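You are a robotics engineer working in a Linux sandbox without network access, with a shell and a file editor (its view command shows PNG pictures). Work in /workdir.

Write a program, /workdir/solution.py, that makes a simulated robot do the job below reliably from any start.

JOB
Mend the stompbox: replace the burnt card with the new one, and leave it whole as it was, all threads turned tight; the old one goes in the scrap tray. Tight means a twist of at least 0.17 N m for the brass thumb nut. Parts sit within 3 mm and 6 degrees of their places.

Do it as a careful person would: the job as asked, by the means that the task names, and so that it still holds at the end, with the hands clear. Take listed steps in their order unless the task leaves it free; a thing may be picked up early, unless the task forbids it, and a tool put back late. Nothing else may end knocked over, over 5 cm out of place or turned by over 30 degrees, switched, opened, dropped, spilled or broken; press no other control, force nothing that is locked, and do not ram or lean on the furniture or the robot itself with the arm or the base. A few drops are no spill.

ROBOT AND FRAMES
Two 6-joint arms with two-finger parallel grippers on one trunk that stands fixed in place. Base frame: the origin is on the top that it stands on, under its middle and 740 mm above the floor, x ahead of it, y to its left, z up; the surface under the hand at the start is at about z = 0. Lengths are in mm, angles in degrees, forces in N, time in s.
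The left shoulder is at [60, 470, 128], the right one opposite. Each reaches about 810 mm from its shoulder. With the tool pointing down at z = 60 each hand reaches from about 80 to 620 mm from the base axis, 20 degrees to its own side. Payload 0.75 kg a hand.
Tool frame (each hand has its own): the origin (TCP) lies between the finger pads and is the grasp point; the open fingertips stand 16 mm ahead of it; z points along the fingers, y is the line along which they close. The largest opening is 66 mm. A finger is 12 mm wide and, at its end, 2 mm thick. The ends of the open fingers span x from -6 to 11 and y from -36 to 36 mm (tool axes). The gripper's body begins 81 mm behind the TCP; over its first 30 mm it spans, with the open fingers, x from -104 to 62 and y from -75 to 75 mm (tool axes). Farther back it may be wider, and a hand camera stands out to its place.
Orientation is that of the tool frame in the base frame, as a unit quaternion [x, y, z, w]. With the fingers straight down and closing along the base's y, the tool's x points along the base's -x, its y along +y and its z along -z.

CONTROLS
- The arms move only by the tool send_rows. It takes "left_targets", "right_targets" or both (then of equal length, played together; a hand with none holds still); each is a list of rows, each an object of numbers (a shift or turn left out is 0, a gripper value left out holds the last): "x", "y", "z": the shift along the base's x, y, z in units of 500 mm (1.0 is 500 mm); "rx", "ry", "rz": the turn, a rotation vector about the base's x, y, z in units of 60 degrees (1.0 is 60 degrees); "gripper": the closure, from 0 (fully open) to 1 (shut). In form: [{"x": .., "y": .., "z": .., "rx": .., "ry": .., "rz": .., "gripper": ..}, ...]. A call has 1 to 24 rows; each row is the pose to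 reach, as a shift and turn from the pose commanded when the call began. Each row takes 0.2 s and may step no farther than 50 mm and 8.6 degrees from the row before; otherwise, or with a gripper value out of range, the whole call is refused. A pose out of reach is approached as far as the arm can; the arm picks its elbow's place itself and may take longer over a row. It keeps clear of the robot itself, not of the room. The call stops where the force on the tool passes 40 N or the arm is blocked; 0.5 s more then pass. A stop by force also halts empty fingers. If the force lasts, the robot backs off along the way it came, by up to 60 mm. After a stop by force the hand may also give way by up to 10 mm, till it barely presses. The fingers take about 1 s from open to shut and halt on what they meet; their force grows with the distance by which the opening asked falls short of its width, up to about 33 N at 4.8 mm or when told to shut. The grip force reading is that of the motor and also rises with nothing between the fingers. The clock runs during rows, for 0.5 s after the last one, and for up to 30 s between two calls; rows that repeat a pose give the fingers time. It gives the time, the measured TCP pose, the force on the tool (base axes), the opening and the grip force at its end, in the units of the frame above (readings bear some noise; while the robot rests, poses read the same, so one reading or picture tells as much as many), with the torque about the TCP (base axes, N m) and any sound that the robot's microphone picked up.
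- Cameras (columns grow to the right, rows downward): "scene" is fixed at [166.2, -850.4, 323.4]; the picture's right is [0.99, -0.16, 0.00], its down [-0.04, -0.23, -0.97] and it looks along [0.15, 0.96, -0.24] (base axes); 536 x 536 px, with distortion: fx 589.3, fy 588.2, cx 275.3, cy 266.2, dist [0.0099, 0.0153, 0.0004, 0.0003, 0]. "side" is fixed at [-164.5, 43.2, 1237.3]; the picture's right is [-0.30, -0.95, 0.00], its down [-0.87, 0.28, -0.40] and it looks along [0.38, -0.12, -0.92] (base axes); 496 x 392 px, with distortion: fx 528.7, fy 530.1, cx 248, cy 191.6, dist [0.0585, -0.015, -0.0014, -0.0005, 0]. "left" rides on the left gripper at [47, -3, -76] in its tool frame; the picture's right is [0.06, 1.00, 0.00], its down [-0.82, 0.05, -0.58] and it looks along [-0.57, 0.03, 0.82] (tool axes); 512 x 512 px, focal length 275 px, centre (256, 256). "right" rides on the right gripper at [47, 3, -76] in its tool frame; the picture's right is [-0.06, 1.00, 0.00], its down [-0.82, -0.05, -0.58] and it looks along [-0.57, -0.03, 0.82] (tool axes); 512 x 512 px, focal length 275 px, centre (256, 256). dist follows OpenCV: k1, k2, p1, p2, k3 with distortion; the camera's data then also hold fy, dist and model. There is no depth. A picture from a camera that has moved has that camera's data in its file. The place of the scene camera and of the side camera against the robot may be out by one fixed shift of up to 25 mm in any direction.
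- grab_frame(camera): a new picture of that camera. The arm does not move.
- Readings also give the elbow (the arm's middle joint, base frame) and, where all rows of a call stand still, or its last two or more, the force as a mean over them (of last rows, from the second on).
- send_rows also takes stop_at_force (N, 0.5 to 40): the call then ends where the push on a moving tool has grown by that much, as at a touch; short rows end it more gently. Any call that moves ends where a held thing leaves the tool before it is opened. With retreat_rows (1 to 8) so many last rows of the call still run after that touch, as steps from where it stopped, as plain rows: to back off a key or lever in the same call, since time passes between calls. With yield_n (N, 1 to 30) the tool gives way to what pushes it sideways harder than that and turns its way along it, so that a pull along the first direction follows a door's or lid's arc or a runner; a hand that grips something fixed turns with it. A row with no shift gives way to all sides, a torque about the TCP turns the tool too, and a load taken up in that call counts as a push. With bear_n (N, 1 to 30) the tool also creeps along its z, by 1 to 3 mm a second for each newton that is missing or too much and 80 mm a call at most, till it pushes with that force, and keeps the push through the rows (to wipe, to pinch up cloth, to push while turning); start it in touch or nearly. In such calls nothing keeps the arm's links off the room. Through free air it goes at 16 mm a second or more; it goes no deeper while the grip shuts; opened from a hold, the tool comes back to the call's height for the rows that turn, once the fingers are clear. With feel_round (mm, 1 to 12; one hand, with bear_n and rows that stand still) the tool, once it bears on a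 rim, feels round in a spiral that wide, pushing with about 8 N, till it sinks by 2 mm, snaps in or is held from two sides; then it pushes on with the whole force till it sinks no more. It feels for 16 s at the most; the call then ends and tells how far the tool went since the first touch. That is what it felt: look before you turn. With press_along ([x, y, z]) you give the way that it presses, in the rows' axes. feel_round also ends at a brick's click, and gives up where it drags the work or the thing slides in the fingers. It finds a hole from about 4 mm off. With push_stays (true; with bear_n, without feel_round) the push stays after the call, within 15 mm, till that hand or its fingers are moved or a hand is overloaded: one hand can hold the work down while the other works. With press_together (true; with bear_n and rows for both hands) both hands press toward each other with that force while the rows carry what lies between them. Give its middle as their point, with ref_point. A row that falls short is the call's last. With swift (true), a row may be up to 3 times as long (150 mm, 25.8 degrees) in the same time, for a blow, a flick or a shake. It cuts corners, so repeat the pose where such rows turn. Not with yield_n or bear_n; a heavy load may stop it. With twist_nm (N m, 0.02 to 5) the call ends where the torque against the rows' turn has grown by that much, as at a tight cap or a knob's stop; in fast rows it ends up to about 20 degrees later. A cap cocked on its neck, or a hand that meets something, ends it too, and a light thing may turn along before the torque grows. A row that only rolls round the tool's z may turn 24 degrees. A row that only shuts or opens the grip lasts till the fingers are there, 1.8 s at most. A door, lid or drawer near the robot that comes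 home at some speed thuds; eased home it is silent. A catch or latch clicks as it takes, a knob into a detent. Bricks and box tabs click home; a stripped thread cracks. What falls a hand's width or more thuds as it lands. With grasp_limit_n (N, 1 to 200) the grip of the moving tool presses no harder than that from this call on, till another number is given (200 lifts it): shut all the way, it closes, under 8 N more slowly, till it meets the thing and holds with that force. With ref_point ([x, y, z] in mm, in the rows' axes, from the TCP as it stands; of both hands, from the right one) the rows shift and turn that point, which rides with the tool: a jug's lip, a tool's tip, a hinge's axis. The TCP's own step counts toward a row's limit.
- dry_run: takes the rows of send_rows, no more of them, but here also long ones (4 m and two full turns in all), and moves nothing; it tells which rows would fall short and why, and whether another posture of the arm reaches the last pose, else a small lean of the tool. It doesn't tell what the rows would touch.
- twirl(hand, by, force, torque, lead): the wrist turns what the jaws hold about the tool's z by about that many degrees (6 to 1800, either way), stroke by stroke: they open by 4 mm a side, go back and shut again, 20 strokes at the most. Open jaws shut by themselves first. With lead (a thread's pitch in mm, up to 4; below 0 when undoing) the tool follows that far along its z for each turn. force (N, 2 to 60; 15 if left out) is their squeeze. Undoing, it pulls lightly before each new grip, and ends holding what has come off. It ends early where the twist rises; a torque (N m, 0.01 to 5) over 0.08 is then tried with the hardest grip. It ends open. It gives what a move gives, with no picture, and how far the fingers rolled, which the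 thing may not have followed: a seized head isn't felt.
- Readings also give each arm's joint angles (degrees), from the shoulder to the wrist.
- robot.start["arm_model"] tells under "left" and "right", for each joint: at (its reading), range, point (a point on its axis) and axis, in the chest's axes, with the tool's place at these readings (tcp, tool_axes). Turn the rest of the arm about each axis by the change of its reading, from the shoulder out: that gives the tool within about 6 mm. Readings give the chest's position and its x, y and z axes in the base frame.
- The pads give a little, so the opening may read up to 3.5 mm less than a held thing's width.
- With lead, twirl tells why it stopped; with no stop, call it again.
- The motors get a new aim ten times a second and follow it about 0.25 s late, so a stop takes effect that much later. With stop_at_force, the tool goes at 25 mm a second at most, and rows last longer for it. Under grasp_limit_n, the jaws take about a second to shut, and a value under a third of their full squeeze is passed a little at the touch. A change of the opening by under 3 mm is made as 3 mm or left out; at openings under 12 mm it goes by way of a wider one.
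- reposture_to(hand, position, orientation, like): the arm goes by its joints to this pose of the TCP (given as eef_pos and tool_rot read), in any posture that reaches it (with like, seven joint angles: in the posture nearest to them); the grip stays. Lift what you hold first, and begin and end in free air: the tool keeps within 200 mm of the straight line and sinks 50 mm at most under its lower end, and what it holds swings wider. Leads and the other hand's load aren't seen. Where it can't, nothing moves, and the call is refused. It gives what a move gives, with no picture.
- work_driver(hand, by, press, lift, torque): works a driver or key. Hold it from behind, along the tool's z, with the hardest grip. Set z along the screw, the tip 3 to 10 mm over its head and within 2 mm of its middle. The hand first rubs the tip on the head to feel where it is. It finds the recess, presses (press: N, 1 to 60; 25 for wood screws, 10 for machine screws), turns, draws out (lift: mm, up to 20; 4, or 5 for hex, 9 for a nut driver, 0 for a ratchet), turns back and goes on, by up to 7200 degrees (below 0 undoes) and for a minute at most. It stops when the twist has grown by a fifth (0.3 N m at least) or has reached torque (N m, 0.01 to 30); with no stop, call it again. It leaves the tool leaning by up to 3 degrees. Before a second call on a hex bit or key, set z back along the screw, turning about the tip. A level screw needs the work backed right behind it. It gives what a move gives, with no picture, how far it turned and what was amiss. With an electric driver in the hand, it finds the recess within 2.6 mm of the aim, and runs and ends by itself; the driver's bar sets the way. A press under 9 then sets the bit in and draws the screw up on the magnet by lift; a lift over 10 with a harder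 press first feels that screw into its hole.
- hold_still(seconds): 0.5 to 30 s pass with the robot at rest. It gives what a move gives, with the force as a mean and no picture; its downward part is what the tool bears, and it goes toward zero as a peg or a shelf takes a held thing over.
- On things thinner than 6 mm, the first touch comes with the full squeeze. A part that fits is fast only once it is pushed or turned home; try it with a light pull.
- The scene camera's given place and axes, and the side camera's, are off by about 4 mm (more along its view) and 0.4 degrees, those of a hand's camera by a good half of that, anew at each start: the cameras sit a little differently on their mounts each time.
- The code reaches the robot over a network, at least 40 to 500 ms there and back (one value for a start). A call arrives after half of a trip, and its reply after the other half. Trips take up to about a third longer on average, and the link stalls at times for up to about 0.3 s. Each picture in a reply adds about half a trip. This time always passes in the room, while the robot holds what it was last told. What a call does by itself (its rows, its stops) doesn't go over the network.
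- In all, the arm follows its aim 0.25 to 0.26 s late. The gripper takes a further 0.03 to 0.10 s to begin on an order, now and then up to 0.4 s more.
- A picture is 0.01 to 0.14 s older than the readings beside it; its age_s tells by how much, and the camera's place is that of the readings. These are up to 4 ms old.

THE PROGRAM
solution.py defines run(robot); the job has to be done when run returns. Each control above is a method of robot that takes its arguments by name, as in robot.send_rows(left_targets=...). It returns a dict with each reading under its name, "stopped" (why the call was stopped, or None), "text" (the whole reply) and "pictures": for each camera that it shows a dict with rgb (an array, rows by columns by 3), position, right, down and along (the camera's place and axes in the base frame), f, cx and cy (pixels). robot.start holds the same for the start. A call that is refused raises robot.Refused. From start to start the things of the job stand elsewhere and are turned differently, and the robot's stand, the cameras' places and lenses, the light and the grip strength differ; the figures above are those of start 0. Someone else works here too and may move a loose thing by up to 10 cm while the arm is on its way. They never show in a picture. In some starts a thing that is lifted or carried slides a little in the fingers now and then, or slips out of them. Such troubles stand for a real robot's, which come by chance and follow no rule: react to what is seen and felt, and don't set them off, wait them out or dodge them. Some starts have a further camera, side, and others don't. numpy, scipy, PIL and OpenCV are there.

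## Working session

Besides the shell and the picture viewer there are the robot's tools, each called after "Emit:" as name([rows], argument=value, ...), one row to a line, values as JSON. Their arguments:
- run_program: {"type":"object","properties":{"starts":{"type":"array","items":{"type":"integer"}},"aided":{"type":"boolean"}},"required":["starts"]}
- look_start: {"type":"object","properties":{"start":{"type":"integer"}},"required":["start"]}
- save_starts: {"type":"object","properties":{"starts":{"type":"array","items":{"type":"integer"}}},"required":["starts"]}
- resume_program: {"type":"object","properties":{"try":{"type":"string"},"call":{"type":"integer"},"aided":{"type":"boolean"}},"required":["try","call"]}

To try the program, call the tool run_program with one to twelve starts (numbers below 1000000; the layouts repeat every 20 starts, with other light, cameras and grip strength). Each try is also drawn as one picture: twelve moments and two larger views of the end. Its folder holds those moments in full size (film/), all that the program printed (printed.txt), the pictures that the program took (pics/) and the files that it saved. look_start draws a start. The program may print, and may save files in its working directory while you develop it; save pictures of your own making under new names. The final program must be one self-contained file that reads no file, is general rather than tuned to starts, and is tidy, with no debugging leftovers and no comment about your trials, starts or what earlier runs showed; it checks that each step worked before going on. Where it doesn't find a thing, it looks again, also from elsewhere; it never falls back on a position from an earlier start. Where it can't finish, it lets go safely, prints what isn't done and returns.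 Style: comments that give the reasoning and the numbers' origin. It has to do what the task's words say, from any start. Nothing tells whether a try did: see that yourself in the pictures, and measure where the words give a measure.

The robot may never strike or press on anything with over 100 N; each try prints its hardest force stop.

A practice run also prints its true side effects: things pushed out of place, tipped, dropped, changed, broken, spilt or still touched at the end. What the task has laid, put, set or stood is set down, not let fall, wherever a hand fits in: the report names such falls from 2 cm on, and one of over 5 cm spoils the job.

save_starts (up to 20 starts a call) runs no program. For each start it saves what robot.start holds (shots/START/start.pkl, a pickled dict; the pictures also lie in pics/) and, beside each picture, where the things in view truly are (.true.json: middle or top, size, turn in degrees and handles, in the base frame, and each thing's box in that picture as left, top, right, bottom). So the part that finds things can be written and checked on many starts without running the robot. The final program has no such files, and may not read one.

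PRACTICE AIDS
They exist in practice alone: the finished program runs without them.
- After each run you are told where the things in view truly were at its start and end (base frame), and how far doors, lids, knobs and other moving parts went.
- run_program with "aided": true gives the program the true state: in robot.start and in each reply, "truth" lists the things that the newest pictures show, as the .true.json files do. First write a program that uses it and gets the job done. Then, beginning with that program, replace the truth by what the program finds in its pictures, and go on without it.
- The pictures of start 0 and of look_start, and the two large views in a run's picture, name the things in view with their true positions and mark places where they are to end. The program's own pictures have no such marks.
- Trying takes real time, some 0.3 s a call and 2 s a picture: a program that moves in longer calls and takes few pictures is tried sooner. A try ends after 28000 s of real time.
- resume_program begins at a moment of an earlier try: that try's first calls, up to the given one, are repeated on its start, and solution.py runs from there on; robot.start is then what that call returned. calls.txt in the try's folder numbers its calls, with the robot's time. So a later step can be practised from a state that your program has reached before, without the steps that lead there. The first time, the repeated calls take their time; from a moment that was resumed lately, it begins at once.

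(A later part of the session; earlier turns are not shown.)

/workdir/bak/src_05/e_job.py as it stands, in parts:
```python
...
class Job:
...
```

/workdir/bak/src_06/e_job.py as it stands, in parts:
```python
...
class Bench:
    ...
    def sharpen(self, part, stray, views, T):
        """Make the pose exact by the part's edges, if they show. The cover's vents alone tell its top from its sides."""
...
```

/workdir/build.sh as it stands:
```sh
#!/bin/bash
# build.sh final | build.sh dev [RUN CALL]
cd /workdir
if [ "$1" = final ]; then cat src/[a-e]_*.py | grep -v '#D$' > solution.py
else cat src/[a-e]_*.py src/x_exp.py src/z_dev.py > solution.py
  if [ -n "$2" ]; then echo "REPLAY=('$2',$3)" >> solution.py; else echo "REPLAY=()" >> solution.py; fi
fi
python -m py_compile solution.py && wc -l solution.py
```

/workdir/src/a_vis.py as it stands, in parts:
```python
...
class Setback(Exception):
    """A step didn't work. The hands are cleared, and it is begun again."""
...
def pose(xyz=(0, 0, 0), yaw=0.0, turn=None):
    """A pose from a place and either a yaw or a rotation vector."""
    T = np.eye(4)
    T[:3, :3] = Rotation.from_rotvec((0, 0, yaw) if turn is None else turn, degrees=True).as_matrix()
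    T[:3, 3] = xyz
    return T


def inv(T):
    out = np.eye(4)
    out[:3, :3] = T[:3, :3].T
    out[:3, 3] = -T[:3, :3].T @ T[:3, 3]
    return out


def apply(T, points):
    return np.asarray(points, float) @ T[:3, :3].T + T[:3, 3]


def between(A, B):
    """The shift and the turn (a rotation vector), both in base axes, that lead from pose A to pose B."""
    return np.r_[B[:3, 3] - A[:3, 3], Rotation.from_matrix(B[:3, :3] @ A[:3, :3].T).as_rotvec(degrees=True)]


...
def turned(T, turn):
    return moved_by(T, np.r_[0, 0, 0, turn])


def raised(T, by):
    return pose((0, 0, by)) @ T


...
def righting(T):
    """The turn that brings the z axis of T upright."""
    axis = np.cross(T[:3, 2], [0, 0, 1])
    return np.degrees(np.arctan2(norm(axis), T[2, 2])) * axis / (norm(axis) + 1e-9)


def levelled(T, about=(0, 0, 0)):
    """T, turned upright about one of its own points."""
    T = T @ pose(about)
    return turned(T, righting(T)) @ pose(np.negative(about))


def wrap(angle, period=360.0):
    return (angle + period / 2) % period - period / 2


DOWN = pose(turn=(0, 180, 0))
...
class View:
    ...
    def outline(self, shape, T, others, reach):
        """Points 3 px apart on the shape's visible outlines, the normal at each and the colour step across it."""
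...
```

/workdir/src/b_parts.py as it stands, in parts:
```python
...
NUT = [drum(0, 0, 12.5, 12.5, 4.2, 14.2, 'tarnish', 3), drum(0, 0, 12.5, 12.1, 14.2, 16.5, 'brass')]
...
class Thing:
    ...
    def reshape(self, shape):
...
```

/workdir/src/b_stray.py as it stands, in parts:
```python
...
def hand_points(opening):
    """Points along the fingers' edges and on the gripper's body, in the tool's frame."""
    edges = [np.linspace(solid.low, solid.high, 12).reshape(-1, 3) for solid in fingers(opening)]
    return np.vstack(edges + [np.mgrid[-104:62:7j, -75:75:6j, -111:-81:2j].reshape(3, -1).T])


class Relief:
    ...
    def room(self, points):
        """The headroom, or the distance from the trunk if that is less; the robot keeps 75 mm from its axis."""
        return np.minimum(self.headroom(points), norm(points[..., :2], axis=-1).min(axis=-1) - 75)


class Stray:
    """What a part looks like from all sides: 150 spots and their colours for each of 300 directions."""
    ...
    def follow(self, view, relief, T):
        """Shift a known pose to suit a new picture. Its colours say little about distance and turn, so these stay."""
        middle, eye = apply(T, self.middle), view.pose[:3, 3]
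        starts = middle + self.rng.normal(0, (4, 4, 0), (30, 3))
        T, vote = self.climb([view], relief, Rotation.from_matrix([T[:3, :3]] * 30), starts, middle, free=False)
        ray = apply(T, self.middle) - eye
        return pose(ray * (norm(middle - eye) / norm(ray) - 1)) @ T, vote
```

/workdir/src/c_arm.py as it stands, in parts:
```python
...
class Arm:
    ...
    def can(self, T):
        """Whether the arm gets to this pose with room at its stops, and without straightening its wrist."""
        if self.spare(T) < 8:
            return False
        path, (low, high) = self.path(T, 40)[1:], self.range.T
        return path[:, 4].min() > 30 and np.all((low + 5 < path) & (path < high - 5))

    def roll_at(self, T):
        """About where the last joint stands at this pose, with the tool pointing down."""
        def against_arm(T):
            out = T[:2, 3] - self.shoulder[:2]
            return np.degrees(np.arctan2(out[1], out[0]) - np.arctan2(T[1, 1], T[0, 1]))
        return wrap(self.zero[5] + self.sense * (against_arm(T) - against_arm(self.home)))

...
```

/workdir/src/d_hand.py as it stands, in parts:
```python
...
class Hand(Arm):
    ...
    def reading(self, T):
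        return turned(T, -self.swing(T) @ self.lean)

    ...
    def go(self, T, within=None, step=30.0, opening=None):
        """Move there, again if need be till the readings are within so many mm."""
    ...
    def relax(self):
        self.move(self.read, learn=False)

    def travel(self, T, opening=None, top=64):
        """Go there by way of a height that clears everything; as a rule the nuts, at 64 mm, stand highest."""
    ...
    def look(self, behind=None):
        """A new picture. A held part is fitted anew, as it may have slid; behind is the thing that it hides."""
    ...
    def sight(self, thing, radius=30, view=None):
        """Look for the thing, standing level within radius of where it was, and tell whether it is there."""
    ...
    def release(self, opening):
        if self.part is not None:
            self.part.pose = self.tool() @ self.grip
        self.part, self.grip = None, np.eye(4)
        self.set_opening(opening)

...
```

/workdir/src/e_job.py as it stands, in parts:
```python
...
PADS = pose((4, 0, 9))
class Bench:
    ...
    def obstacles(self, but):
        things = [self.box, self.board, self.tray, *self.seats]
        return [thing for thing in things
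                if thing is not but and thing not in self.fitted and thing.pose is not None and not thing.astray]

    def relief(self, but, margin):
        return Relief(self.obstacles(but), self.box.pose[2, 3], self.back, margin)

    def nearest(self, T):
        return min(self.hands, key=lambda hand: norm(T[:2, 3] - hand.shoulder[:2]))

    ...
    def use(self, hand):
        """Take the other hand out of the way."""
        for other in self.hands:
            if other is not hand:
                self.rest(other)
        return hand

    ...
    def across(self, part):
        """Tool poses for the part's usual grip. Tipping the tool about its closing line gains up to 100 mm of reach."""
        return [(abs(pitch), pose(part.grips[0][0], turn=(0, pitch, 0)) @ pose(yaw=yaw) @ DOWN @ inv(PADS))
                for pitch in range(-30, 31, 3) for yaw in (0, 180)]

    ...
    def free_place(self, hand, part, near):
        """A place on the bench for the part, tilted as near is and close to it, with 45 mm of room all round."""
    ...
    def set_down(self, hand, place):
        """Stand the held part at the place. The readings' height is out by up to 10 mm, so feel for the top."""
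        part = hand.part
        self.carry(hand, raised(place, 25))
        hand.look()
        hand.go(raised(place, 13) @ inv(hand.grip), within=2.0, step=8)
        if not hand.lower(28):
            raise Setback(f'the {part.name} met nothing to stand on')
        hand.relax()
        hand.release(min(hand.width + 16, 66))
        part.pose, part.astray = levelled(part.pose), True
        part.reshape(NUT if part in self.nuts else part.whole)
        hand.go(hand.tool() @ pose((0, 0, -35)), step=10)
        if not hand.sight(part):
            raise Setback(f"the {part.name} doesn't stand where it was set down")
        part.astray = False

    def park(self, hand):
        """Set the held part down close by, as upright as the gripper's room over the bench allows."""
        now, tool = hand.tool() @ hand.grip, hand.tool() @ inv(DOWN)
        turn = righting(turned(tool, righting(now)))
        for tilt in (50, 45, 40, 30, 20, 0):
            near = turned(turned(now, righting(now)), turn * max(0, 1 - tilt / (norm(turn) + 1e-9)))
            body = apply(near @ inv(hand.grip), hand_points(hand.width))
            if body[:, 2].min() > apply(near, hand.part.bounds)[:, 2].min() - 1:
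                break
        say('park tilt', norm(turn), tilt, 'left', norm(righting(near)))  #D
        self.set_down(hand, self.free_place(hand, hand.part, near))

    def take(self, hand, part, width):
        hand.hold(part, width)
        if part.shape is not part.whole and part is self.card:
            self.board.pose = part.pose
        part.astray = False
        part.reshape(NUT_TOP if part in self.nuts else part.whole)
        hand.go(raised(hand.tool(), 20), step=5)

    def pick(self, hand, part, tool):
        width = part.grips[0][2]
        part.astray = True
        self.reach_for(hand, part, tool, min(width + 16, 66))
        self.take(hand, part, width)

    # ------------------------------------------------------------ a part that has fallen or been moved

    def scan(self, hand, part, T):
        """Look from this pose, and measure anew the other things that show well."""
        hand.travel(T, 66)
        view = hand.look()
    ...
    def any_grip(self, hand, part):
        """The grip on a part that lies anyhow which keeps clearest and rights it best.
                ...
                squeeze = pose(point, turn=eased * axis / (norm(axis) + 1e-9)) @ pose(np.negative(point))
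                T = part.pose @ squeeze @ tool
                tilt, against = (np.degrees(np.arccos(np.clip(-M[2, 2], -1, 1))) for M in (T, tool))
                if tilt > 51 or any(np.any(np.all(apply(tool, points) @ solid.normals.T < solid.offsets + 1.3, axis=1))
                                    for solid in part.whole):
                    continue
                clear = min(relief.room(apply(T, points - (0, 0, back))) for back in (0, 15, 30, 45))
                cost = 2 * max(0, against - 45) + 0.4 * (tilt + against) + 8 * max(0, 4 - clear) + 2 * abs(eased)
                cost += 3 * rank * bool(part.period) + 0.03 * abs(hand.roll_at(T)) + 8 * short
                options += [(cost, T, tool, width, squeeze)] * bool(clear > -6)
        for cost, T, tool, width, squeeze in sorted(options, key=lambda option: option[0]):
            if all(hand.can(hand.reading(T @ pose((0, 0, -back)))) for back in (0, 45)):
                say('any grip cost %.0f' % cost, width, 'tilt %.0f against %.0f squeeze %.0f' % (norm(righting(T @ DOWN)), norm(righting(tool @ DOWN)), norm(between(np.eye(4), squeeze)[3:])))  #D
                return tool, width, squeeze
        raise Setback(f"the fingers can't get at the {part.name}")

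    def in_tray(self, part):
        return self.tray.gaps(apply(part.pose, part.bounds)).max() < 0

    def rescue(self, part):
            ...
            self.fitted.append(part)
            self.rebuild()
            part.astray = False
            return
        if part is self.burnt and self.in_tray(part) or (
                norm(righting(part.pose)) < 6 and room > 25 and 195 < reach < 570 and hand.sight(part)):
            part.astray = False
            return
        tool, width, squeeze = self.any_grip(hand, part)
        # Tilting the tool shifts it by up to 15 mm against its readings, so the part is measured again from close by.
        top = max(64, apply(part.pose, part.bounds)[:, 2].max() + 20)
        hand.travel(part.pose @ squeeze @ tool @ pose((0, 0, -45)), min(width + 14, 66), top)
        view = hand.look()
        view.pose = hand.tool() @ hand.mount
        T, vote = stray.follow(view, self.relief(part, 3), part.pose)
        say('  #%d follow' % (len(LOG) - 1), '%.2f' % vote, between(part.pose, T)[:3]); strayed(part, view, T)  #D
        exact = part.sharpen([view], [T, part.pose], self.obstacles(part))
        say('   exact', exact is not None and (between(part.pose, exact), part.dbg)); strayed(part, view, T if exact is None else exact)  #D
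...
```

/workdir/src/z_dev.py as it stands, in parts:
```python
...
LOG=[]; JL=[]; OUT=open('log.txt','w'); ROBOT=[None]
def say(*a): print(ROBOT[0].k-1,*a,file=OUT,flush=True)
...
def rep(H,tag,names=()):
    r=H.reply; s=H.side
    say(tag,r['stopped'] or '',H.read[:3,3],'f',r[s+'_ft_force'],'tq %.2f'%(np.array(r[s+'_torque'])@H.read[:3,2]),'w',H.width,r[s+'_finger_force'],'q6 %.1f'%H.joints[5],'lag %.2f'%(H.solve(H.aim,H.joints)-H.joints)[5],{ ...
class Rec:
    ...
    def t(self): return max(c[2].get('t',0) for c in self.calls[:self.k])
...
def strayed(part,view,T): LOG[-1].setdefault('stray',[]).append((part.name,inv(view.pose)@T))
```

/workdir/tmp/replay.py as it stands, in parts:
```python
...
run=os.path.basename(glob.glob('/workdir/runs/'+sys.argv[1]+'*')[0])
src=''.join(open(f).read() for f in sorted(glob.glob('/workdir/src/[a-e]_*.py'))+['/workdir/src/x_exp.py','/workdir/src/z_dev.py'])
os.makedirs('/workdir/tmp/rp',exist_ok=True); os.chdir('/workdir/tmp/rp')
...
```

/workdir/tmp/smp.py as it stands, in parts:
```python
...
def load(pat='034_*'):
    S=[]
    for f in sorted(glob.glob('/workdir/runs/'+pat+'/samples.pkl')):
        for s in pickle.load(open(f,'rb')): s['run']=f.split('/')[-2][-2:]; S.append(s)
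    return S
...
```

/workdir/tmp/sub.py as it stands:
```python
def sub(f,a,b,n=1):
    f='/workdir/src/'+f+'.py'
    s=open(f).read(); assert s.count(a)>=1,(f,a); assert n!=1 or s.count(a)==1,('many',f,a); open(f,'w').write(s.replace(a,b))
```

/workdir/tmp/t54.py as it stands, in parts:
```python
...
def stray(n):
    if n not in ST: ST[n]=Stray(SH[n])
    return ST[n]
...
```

View /workdir/tmp/v.png

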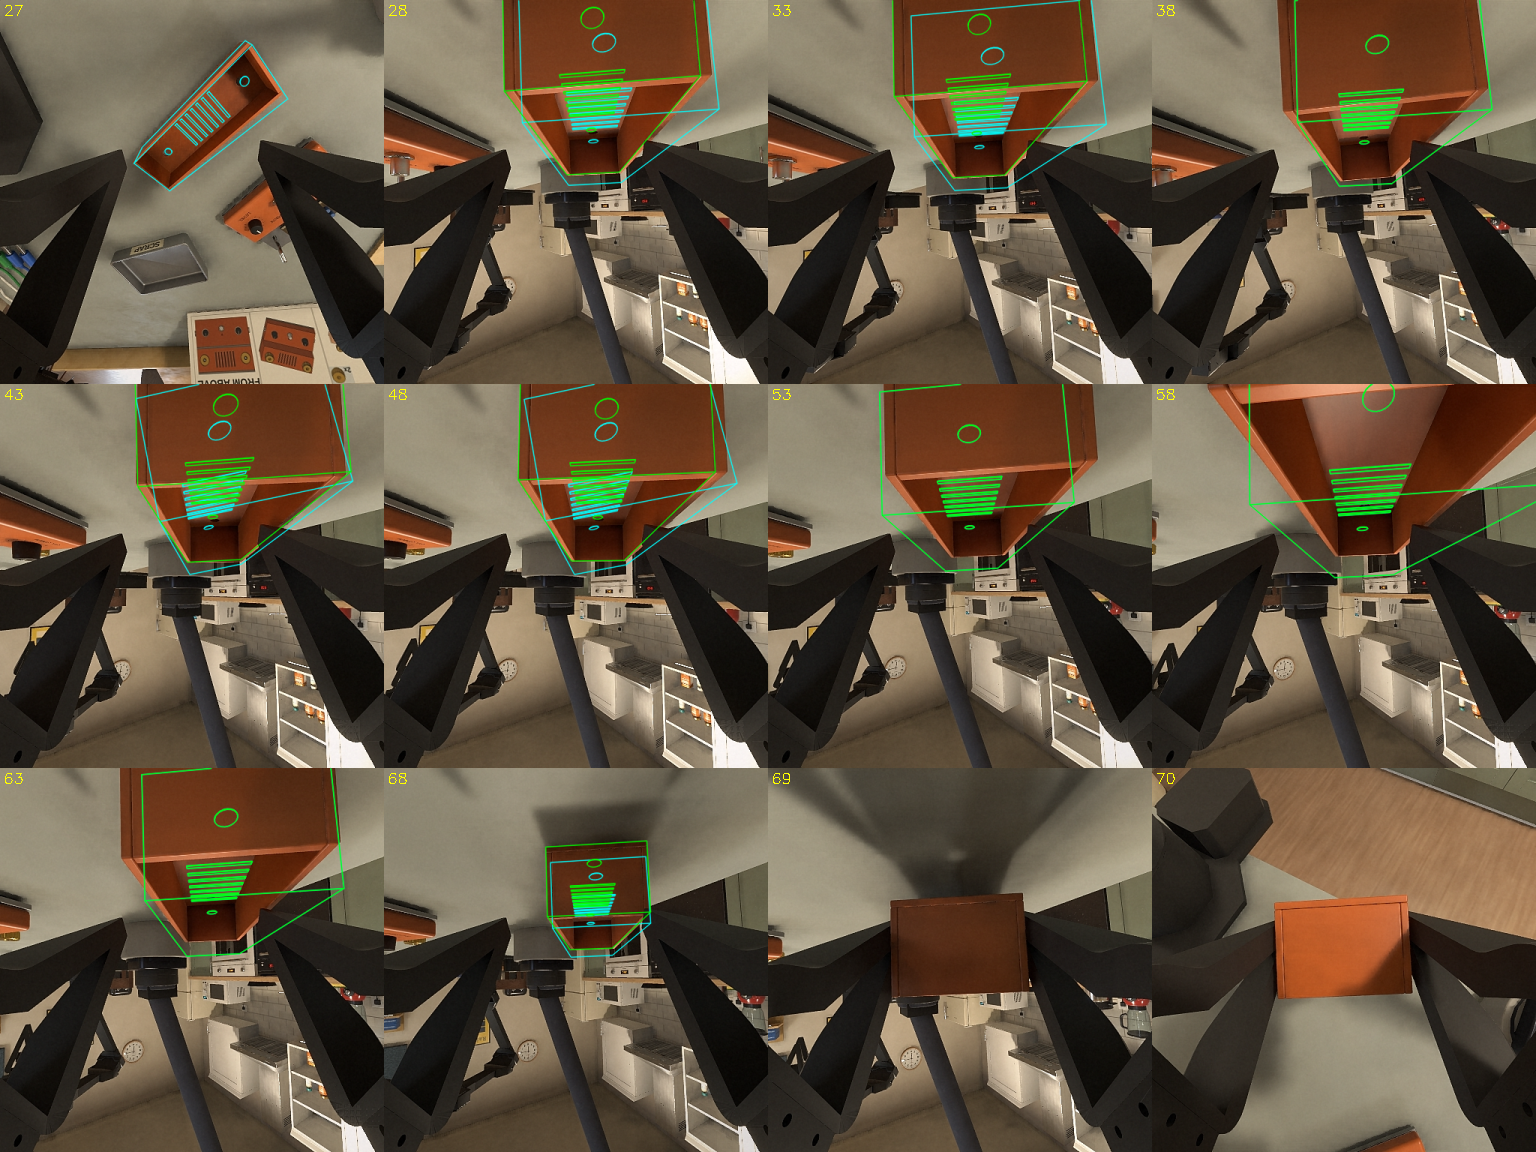

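```bash
cd /workdir && for r in 052_start182 054_start189; do echo == $r; grep -n "SETBACK\|stray at\|any grip\|follow\|exact\|park tilt\|free place\|HEARD\|hold\|coarse\|close\|=====" runs/$r/log.txt | cut -c1-170 | awk '/SETBACK/{f=1} f' | head -48; done; grep -l "stray at" runs/*/log.txt | while read f; do grep -A0 "close cover" $f | sed "s|^|$(echo $f | cut -d/ -f2) |" | head -1; done | cut -c1-110
```

```text
== 052_start182
177:286 SETBACK the cover was lost from sight
178:290   #40 coarse cover 0.49 [316.87 -37.2   31.98] tilt 77
183:297   #43 close cover 0.51 [318.27 -27.78  20.91] tilt 178 (np.float64(0.9826589595375722), 170)
184:297   stray at [316.47 -28.    38.81] tilt 179 room 11 reach 511
186:297 any grip cost 291 52 tilt 50 against 130 squeeze 0
187:301   #44 follow 0.18 [-3.83 20.63  0.  ]
188:301    exact [ 2.9  13.79 -4.34 -0.57  5.98 -0.82]
189:310 hold cover 53.2
191:312 park tilt 129.02500297716043 50 left 79.02500298801033
192:312 free place cover [330. -10.] -84 worth 845 in box [  2.1  142.34]
210:343 SETBACK the cover met nothing to stand on
211:344 park tilt 129.02500298848128 50 left 79.02500298801033
212:344 free place cover [330. -10.] -84 worth 828 in box [  2.1  142.34]
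230:364 SETBACK the cover met nothing to stand on
231:365 park tilt 129.02500298827215 50 left 79.02500298801029
232:365 free place cover [330. -10.] -85 worth 829 in box [  2.1  142.34]
251:388 SETBACK the cover doesn't stand where it was set down
255:390   #50 coarse cover 0.41 [337.16 -45.72  52.64] tilt 65
263:396   #53 close cover 0.34 [336.07 -41.26  35.98] tilt 171 (np.float64(1.0), 175)
264:396   stray at [333.6  -38.06  51.53] tilt 170 room 0 reach 511
266:396 any grip cost 219 52 tilt 50 against 120 squeeze 0
267:400   #54 follow 0.31 [-2.46 -3.69  0.  ]
268:400    exact False
269:407 hold cover 52.1
271:409 park tilt 119.88102829769613 50 left 69.8810291976915
272:409 free place cover [340. -10.] 97 worth 822 in box [  2.03 152.34]
280:431 SETBACK the cover doesn't stand where it was set down
281:433 SETBACK the right hand met something on its way
282:435 SETBACK the right hand met something on its way
283:437   #58 coarse cover 0.47 [374.79 -28.9   90.94] tilt 86
285:445   #61 close cover 0.43 [373.5  -24.55  75.89] tilt 91 (np.float64(1.0), 194)
286:445   stray at [369.81  -5.8   76.09] tilt 90 room 69 reach 558
288:445 any grip cost 37 52 tilt 50 against 40 squeeze 0
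289:449   #62 follow 0.37 [-5.28  3.73 -0.  ]
290:449    exact [-2.27 -3.22 -4.13 -0.21 -2.26 -1.22]
291:458 hold cover 51.6
293:460 park tilt 39.821486391289625 50 left 5.375687570826287e-08
294:460 free place cover [330.  10.] 98 worth 792 in box [-17.9  142.21]
317:503 hold cover 51.3
334:527 ===== put the cover back t=948
345:545 hold thumb nut 24.0
348:548 SETBACK the thumb nut slipped out of the fingers
350:552   #80 coarse thumb nut 0.48 [213.59 127.31  15.36] tilt 5
352:558   #83 close thumb nut 0.49 [214.45 128.76   7.36] tilt 4 ([np.float64(1.0), np.float64(1.0), np.float64(1.0)], [np.False_, np.False_, np.False_])
353:558   stray at [214.46 128.62  -0.9 ] tilt 0 room 49 reach 375
366:574 hold thumb nut 23.5
400:689 ===== tighten the first nut t=1216
411:706 hold thumb nut 23.5
== 054_start189
77:114 SETBACK the thumb nut slipped out of the fingers
79:118   #13 coarse thumb nut 0.50 [239.12 -46.9   64.27] tilt 47
83:124   #16 close thumb nut 0.44 [242.76 -46.31  59.42] tilt 31 ([np.float64(0.8157894736842105), np.float64(0.8333333333333334), np.float64(1.0)], [np.False_, np.False_
84:124   stray at [242.14 -45.44  50.87] tilt 0 room -31 reach 462
94:138 hold thumb nut 24.0
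95:139 park tilt 0.26530478232796745 50 left 2.8648026953106752e-08
96:139 free place thumb nut [360.   0.] -124 worth 648 in box [-50.21 120.51]
105:159 ===== take off the second nut t=376
106:159 free place cover [ 90. 180.] -124 worth 658 in box [ -47.94 -203.98]
113:168 hold cover 51.2
126:196 ===== take off the cover t=441
135:210 hold burnt card 16.8
142:217 HEARD pop
159:245 ===== put the burnt card in the tray t=530
169:262 hold new card 16.8
184:288 HEARD snap
187:290 ===== plug in the new card t=609
197:306 hold cover 51.2
202:314 SETBACK the cover slipped out of the fingers
204:318   #48 coarse cover 0.27 [173.59 111.92  74.11] tilt 85
211:324   #51 close cover 0.28 [174.71 101.52  40.39] tilt 99 (np.float64(0.9548022598870056), 169)
212:324   stray at [156.62 111.72  37.55] tilt 95 room -1 reach 371
214:324 any grip cost 145 37 tilt 7 against 90 squeeze 0
215:328   #52 follow 0.29 [7.05 2.76 0.  ]
216:328    exact [ 7.46  1.65 -4.09  2.33 -7.    0.82]
217:334 hold cover 37.2
219:336 park tilt 90.09233389366156 50 left 40.0923339220487
220:336 free place cover [ 70. 190.] -123 worth 770 in box [ -33.13 -225.13]
234:360 SETBACK the cover doesn't stand where it was set down
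236:364   #56 coarse cover 0.44 [ 59.79 183.57  62.8 ] tilt 92
240:370   #59 close cover 0.46 [ 58.32 171.    28.16] tilt 168 (np.float64(1.0), 172)
241:370   stray at [ 56.69 172.18   2.32] tilt 1 room 63 reach 298
253:385 hold cover 51.2
271:413 ===== put the cover back t=863
282:430 hold thumb nut 24.0
321:542 ===== tighten the first nut t=1104
332:558 hold thumb nut 24.0
366:652 ===== tighten the second nut t=1308
371:656 ===== see that the burnt card is still in the tray t=1317
372:657 ===== end cpu 69 t=1321
036_start24 155   #24 close cover 0.33 [ 71.3  142.15  20.88] tilt 172
037_start26 488   #88 close cover 0.51 [138.28 -93.96  14.15] tilt 178
038_start21 191   #33 close cover 0.51 [438.24  18.51  35.99] tilt 160
038_start24 224   #42 close cover 0.39 [191.55  40.82  44.62] tilt 124
038_start27 223   #37 close cover 0.36 [199.73  70.58  46.87] tilt 117
039_start21 210   #34 close cover 0.41 [425.28  24.87  41.08] tilt 157 (np.float64(0.9404761904761905), 158)
039_start24 190   #34 close cover 0.41 [190.64  39.63  41.99] tilt 124 (np.float64(0.9688995215311005), 405)
039_start27 166   #27 close cover 0.38 [204.5   73.66  30.72] tilt 163 (np.float64(1.0), 180)
040_start28 357   #54 close cover 0.33 [364.46  52.02  51.25] tilt 123 (np.float64(0.9923076923076923), 129)
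040_start33 570   #111 close cover 0.39 [376.85  32.94  37.67] tilt 140 (np.float64(0.9162303664921466), 350)
040_start36 543   #102 close cover 0.53 [ 76.59 170.66  20.37] tilt 179 (np.float64(1.0), 172)
041_start65 302   #45 close cover 0.51 [ 167.89 -228.2    23.23] tilt 178 (np.float64(0.9943820224719101), 177
043_start76 283   #44 close cover 0.51 [  6.52 226.78  22.07] tilt 173 (np.float64(1.0), 182)
044_start85 186   #28 close cover 0.39 [219.82   1.55  33.78] tilt 121 (np.float64(0.990909090909091), 109)
044_start95 303   #44 close cover 0.52 [114.57 161.07  15.65] tilt 178 (np.float64(1.0), 170)
045_start97 168   #25 close cover 0.40 [207.82  38.14  51.18] tilt 118 (np.float64(0.9871794871794872), 154)
045_start98 280   #42 close cover 0.44 [  32.91 -198.91   21.15] tilt 167 (np.float64(0.9667458432304038), 407
046_start108 162   #22 close cover 0.42 [367.82  43.51  43.76] tilt 138 (np.float64(0.9917355371900827), 120)
046_start109 288   #43 close cover 0.46 [134.89 139.14  18.16] tilt 168 (np.float64(1.0), 176)
046_start114 312   #45 close cover 0.52 [  39.96 -145.71   22.73] tilt 174 (np.float64(0.9361702127659575), 39
052_start182 297   #43 close cover 0.51 [318.27 -27.78  20.91] tilt 178 (np.float64(0.9826589595375722), 170)
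052_start184 178   #26 close cover 0.43 [190.36  39.98  50.99] tilt 124 (np.float64(0.9129353233830846), 367)
053_start182 297   #43 close cover 0.49 [316.46 -28.69  27.21] tilt 104 (np.float64(0.9627329192546584), 155)
054_start189 324   #51 close cover 0.28 [174.71 101.52  40.39] tilt 99 (np.float64(0.9548022598870056), 169)
055_start200 287   #42 close cover 0.52 [  71.08 -201.79   22.4 ] tilt 173 (np.float64(1.0), 166)
059_start60 351   #58 close cover 0.52 [  82.23 -194.16   23.51] tilt 176 (np.float64(1.0), 164)
061_start71 190   #30 close cover 0.41 [372.5  -18.62  37.56] tilt 125 (np.float64(1.0), 112)
061_start73 252   #37 close cover 0.41 [389.65  42.05  57.03] tilt 123 (np.float64(0.8223350253807107), 324)
061_start74 190   #27 close cover 0.51 [215.8  -46.04  40.08] tilt 133 (np.float64(1.0), 152)
061_start76 368   #64 close cover 0.52 [ 59.48 184.91  20.1 ] tilt 175 (np.float64(1.0), 168)
061_start79 292   #46 close cover 0.54 [ 135.33 -249.23   18.83] tilt 175 (np.float64(0.9943181818181818), 175
063_start240 181   #27 close cover 0.30 [ 113.78 -184.76   26.57] tilt 174 (np.float64(0.9536082474226805), 18
063_start246 291   #42 close cover 0.52 [143.22  -4.05  25.15] tilt 179 (np.float64(1.0), 163)
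063_start266 163   #21 close cover 0.38 [385.51   0.89  45.63] tilt 68 (np.float64(0.9902912621359223), 102)
```

```bash
cd /workdir && cp -r src bak/src_16 && PYTHONPATH=tmp python - <<'EOF'
from sub import sub
sub('e_job','''        cost += 1.5 * np.maximum(places[:, 0] - self.back + 85, 0)
''','''        cost += 1.5 * np.maximum(places[:, 0] - self.back + 85, 0)
        # The bench ends at x = -40, and a tall part may topple.
        cost += 5 * np.maximum(1.5 * np.ptp(apply(near, part.bounds)[:, 2]) - places[:, 0], 0) * on_end(near)
''')
EOF
cp bak/src_16/e_job.py src/e_job.py; cat tmp/sub.py; python - <<'EOF'
import pickle,numpy as np
c=pickle.load(open('/workdir/runs/063_start240/calls.pkl','rb'))
print(c[0][2]['arm_model']['right']['range'])
for k in (390,411,424):
    print(k,c[k][0],[ (t['name'],t.get('centre'),t.get('tilt'),t.get('yaw')) for t in c[k][2].get('truth',[]) if 'cover' in t['name']])
EOF
```

```text
def sub(f,a,b,n=1):
    f='/workdir/src/'+f+'.py'
    s=open(f).read(); assert s.count(a)>=1,(f,a); assert n!=1 or s.count(a)==1,('many',f,a); open(f,'w').write(s.replace(a,b))
[[-175.0, 175.0], [-104.0, 70.0], [0.0, 0.0], [2.0, 178.0], [-175.0, 175.0], [-105.0, 126.0], [-175.0, 175.0]]
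390 grab_frame [('stompbox cover', [17.0, -167.0, 39.0], 179, -59.0)]
411 grab_frame [('stompbox cover', [41.0, -199.0, 103.0], 77, 24.0)]
424 grab_frame [('stompbox cover', [-271.0, -202.0, -721.0], 180, -117.0)]
```

```bash
cd /workdir && PYTHONPATH=tmp python - <<'EOF'
from sub import sub
sub('a_vis','''def wrap(angle''','''def on_end(T):
    """Whether the x axis of T, which runs along a part, is nearer upright than level."""
    return abs(T[2, 0]) > 0.71


def wrap(angle''')
sub('e_job','''        cost += 1.5 * np.maximum(places[:, 0] - self.back + 85, 0)
''','''        cost += 1.5 * np.maximum(places[:, 0] - self.back + 85, 0)
        # Should a tall part topple, it must stay on the bench, which ends at about x = -40.
        cost += 5 * np.maximum(np.ptp(apply(near, part.bounds)[:, 2]) * 2 - 80 - places[:, 0], 0)
''')
sub('e_job','''        part.pose, part.astray = levelled(part.pose), True
        part.reshape(NUT if part in self.nuts else part.whole)
        hand.go(hand.tool() @ pose((0, 0, -35)), step=10)
        if not hand.sight(part):
''','''        part.astray = True
        part.reshape(NUT if part in self.nuts else part.whole)
        hand.go(hand.tool() @ pose((0, 0, -35)), step=10)
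        if part is self.cover and on_end(place):
            hand.go(raised(hand.tool(), 50), step=10)
            return
        part.pose = levelled(part.pose)
        if not hand.sight(part):
''')
sub('e_job','''        say('park tilt', norm(turn), tilt, 'left', norm(righting(near)))  #D
''','''        if hand.part is self.cover and on_end(near):
            # An upturned cover takes two quarter turns, and stands on its end between them. There it bears a lean
            # of 9 degrees toward its top; from the other side, it would rock over if let go 3 degrees off.
            near = turned(near, righting(near @ pose(turn=(0, 93 * np.sign(near[2, 0]), 0))))
        say('park tilt', norm(turn), tilt, 'left', norm(righting(near)))  #D
''')
sub('e_job','''                cost += 3 * rank * bool(part.period) + 0.03 * abs(hand.roll_at(T)) + 8 * short
''','''                cost += 3 * rank * bool(part.period) + 0.03 * abs(hand.roll_at(T)) + 8 * short
                # From less than 60 mm the camera sees too little of the part's outline.
                cost += max(0, 60 - norm(part.bounds - (tool @ hand.mount)[:3, 3], axis=1).min())
''')
old=open('/workdir/src/e_job.py').read()
i=old.index("        tool, width, squeeze = self.any_grip(hand, part)\n")
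body=old[i:]
new=old[:i]+'''        for _ in range(2):
            self.seize(hand, part, stray)
            self.park(hand)
            if not part.astray:
                return
        raise Setback(f"the {part.name} can't be turned upright")
'''
seize='''    def seize(self, hand, part, stray):
        """Take up a part that lies anyhow."""
        tool, width, squeeze = self.any_grip(hand, part)
        # Tilting the tool shifts it by up to 15 mm against its readings, so the part is measured again from close by.
        # The fingers have to be clear of it there, and they reach 29 mm down the sides of an upturned cover.
        top = max(64, apply(part.pose, part.bounds)[:, 2].max() + 20)
        hover = 77 if part is self.cover and part.pose[2, 2] < -0.5 else 45
        hand.travel(part.pose @ squeeze @ tool @ pose((0, 0, -hover)), min(width + 14, 66), top)
        view = hand.look()
        view.pose = hand.tool() @ hand.mount
        T, vote = stray.follow(view, self.relief(part, 3), part.pose)
        say('  #%d follow' % (len(LOG) - 1), '%.2f' % vote, between(part.pose, T)[:3]); strayed(part, view, T)  #D
        exact = part.sharpen([view], [T, part.pose], self.obstacles(part))
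        say('   exact', exact is not None and (between(part.pose, exact), part.dbg)); strayed(part, view, T if exact is None else exact)  #D
        if exact is None and vote < 0.08:
            raise Setback(f"the {part.name} isn't where it was seen")
        # The hand's own shadow can pass for a dark part, though not for brass, so colours may shift it only so far.
        T = T if norm(between(part.pose, T)[:3]) < (25 if part in self.nuts else 12) else part.pose
        part.pose = (T if exact is None else exact) @ squeeze
        for back in range(hover // 11 * 11 - 11, 0, -11):
            hand.go(part.pose @ tool @ pose((0, 0, -back)), within=1.5, step=6)
        # If the fingertips meet what the part lies on, they are deep enough.
        with suppress(Setback):
            hand.go(part.pose @ tool, within=1.5, step=6)
        self.take(hand, part, width)
        hand.look()

    def in_tray(self, part):
'''
new=new.replace("    def in_tray(self, part):\n",seize)
open('/workdir/src/e_job.py','w').write(new)
sub('e_job',"hover = 77 if part is self.cover and part.pose[2, 2] < -0.5 else 45","hover = 77 if part is self.cover and part.pose[2, 2] < -0.5 else 44")
sub('e_job',"range(hover // 11 * 11 - 11, 0, -11)","range(hover - 11, 0, -11)")
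EOF
cat > src/x_exp.py <<'EOF'

def experiment(job): pass
SEED=0
def DROP(part,S): return None

FL=dict(done=False)
def flip(job):
    part=job.cover; hand=job.use(job.nearest(part.pose)); stray=Stray(part.whole)
    tool=[t for r,t in job.across(part) if r==0]
    tool=min(tool,key=lambda t:abs(hand.roll_at(part.pose@t)))
    opts=[]; relief=job.relief(part,3)
    for x,yaw in product((-55,55),(0,180)):
        t=pose((x,0,29),turn=(0,48*np.sign(x),0))@pose(yaw=yaw)@DOWN@inv(PADS); T=part.pose@t
        if all(hand.can(hand.reading(T@pose((0,0,-b)))) for b in (0,45)):
            opts.append((min(relief.room(apply(T,hand_points(66)-(0,0,b))) for b in (0,20,45)),x,t))
    say('FLIP options',[(o[0],o[1]) for o in opts])
    if not opts or max(o[0] for o in opts)<0: return False
    _,x,t=max(opts,key=lambda o:o[0])
    job.any_grip=lambda h,p:(t,52,np.eye(4))
    job.seize(hand,part,stray); del job.any_grip
    now=hand.tool()@hand.grip
    near=turned(now,righting(now@pose(turn=(0,106*np.sign(x),0))))
    job.set_down(hand,job.free_place(hand,part,near))
    return True
_toc=Job.take_off_cover
def take_off_cover(self):
    _toc(self)
    if not FL['done']:
        FL['done']=True
        if flip(self): raise Setback('FLIPPED')
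    rep(self.hands[0],'END',('stompbox cover','stompbox'))
    raise KeyboardInterrupt
Job.take_off_cover=take_off_cover
_r0=run
def run(robot):
    try: _r0(robot)
    except KeyboardInterrupt: pass
EOF
python - <<'EOF'
s=open('/workdir/src/e_job.py').read()
s=s.replace("""        hand.relax()
        hand.release(min(hand.width + 16, 66))
        part.astray = True
""","""        hand.relax()
        TRUTH(hand, part, 'before release')  #D
        hand.release(min(hand.width + 16, 66))
        part.astray = True
""").replace("""            hand.go(raised(hand.tool(), 50), step=10)
            return
""","""            hand.go(raised(hand.tool(), 50), step=10)
            TRUTH(hand, part, 'after release')  #D
            return
""")
open('/workdir/src/e_job.py','w').write(s)
open('/workdir/src/z_dev.py','a').write('''def TRUTH(hand,part,tag):
    if part.name=='cover' and 'FL' in globals():
        r=hand.robot.grab_frame(camera=hand.side); say('TRUTH',tag,[(t.get('centre'),t.get('tilt')) for t in r.get('truth',[]) if t['name']=='stompbox cover'],'mine %.1f'%norm(righting(hand.tool()@hand.grip if hand.part else part.pose)))
''')
EOF
./build.sh dev
```

```text
2037 solution.py
```

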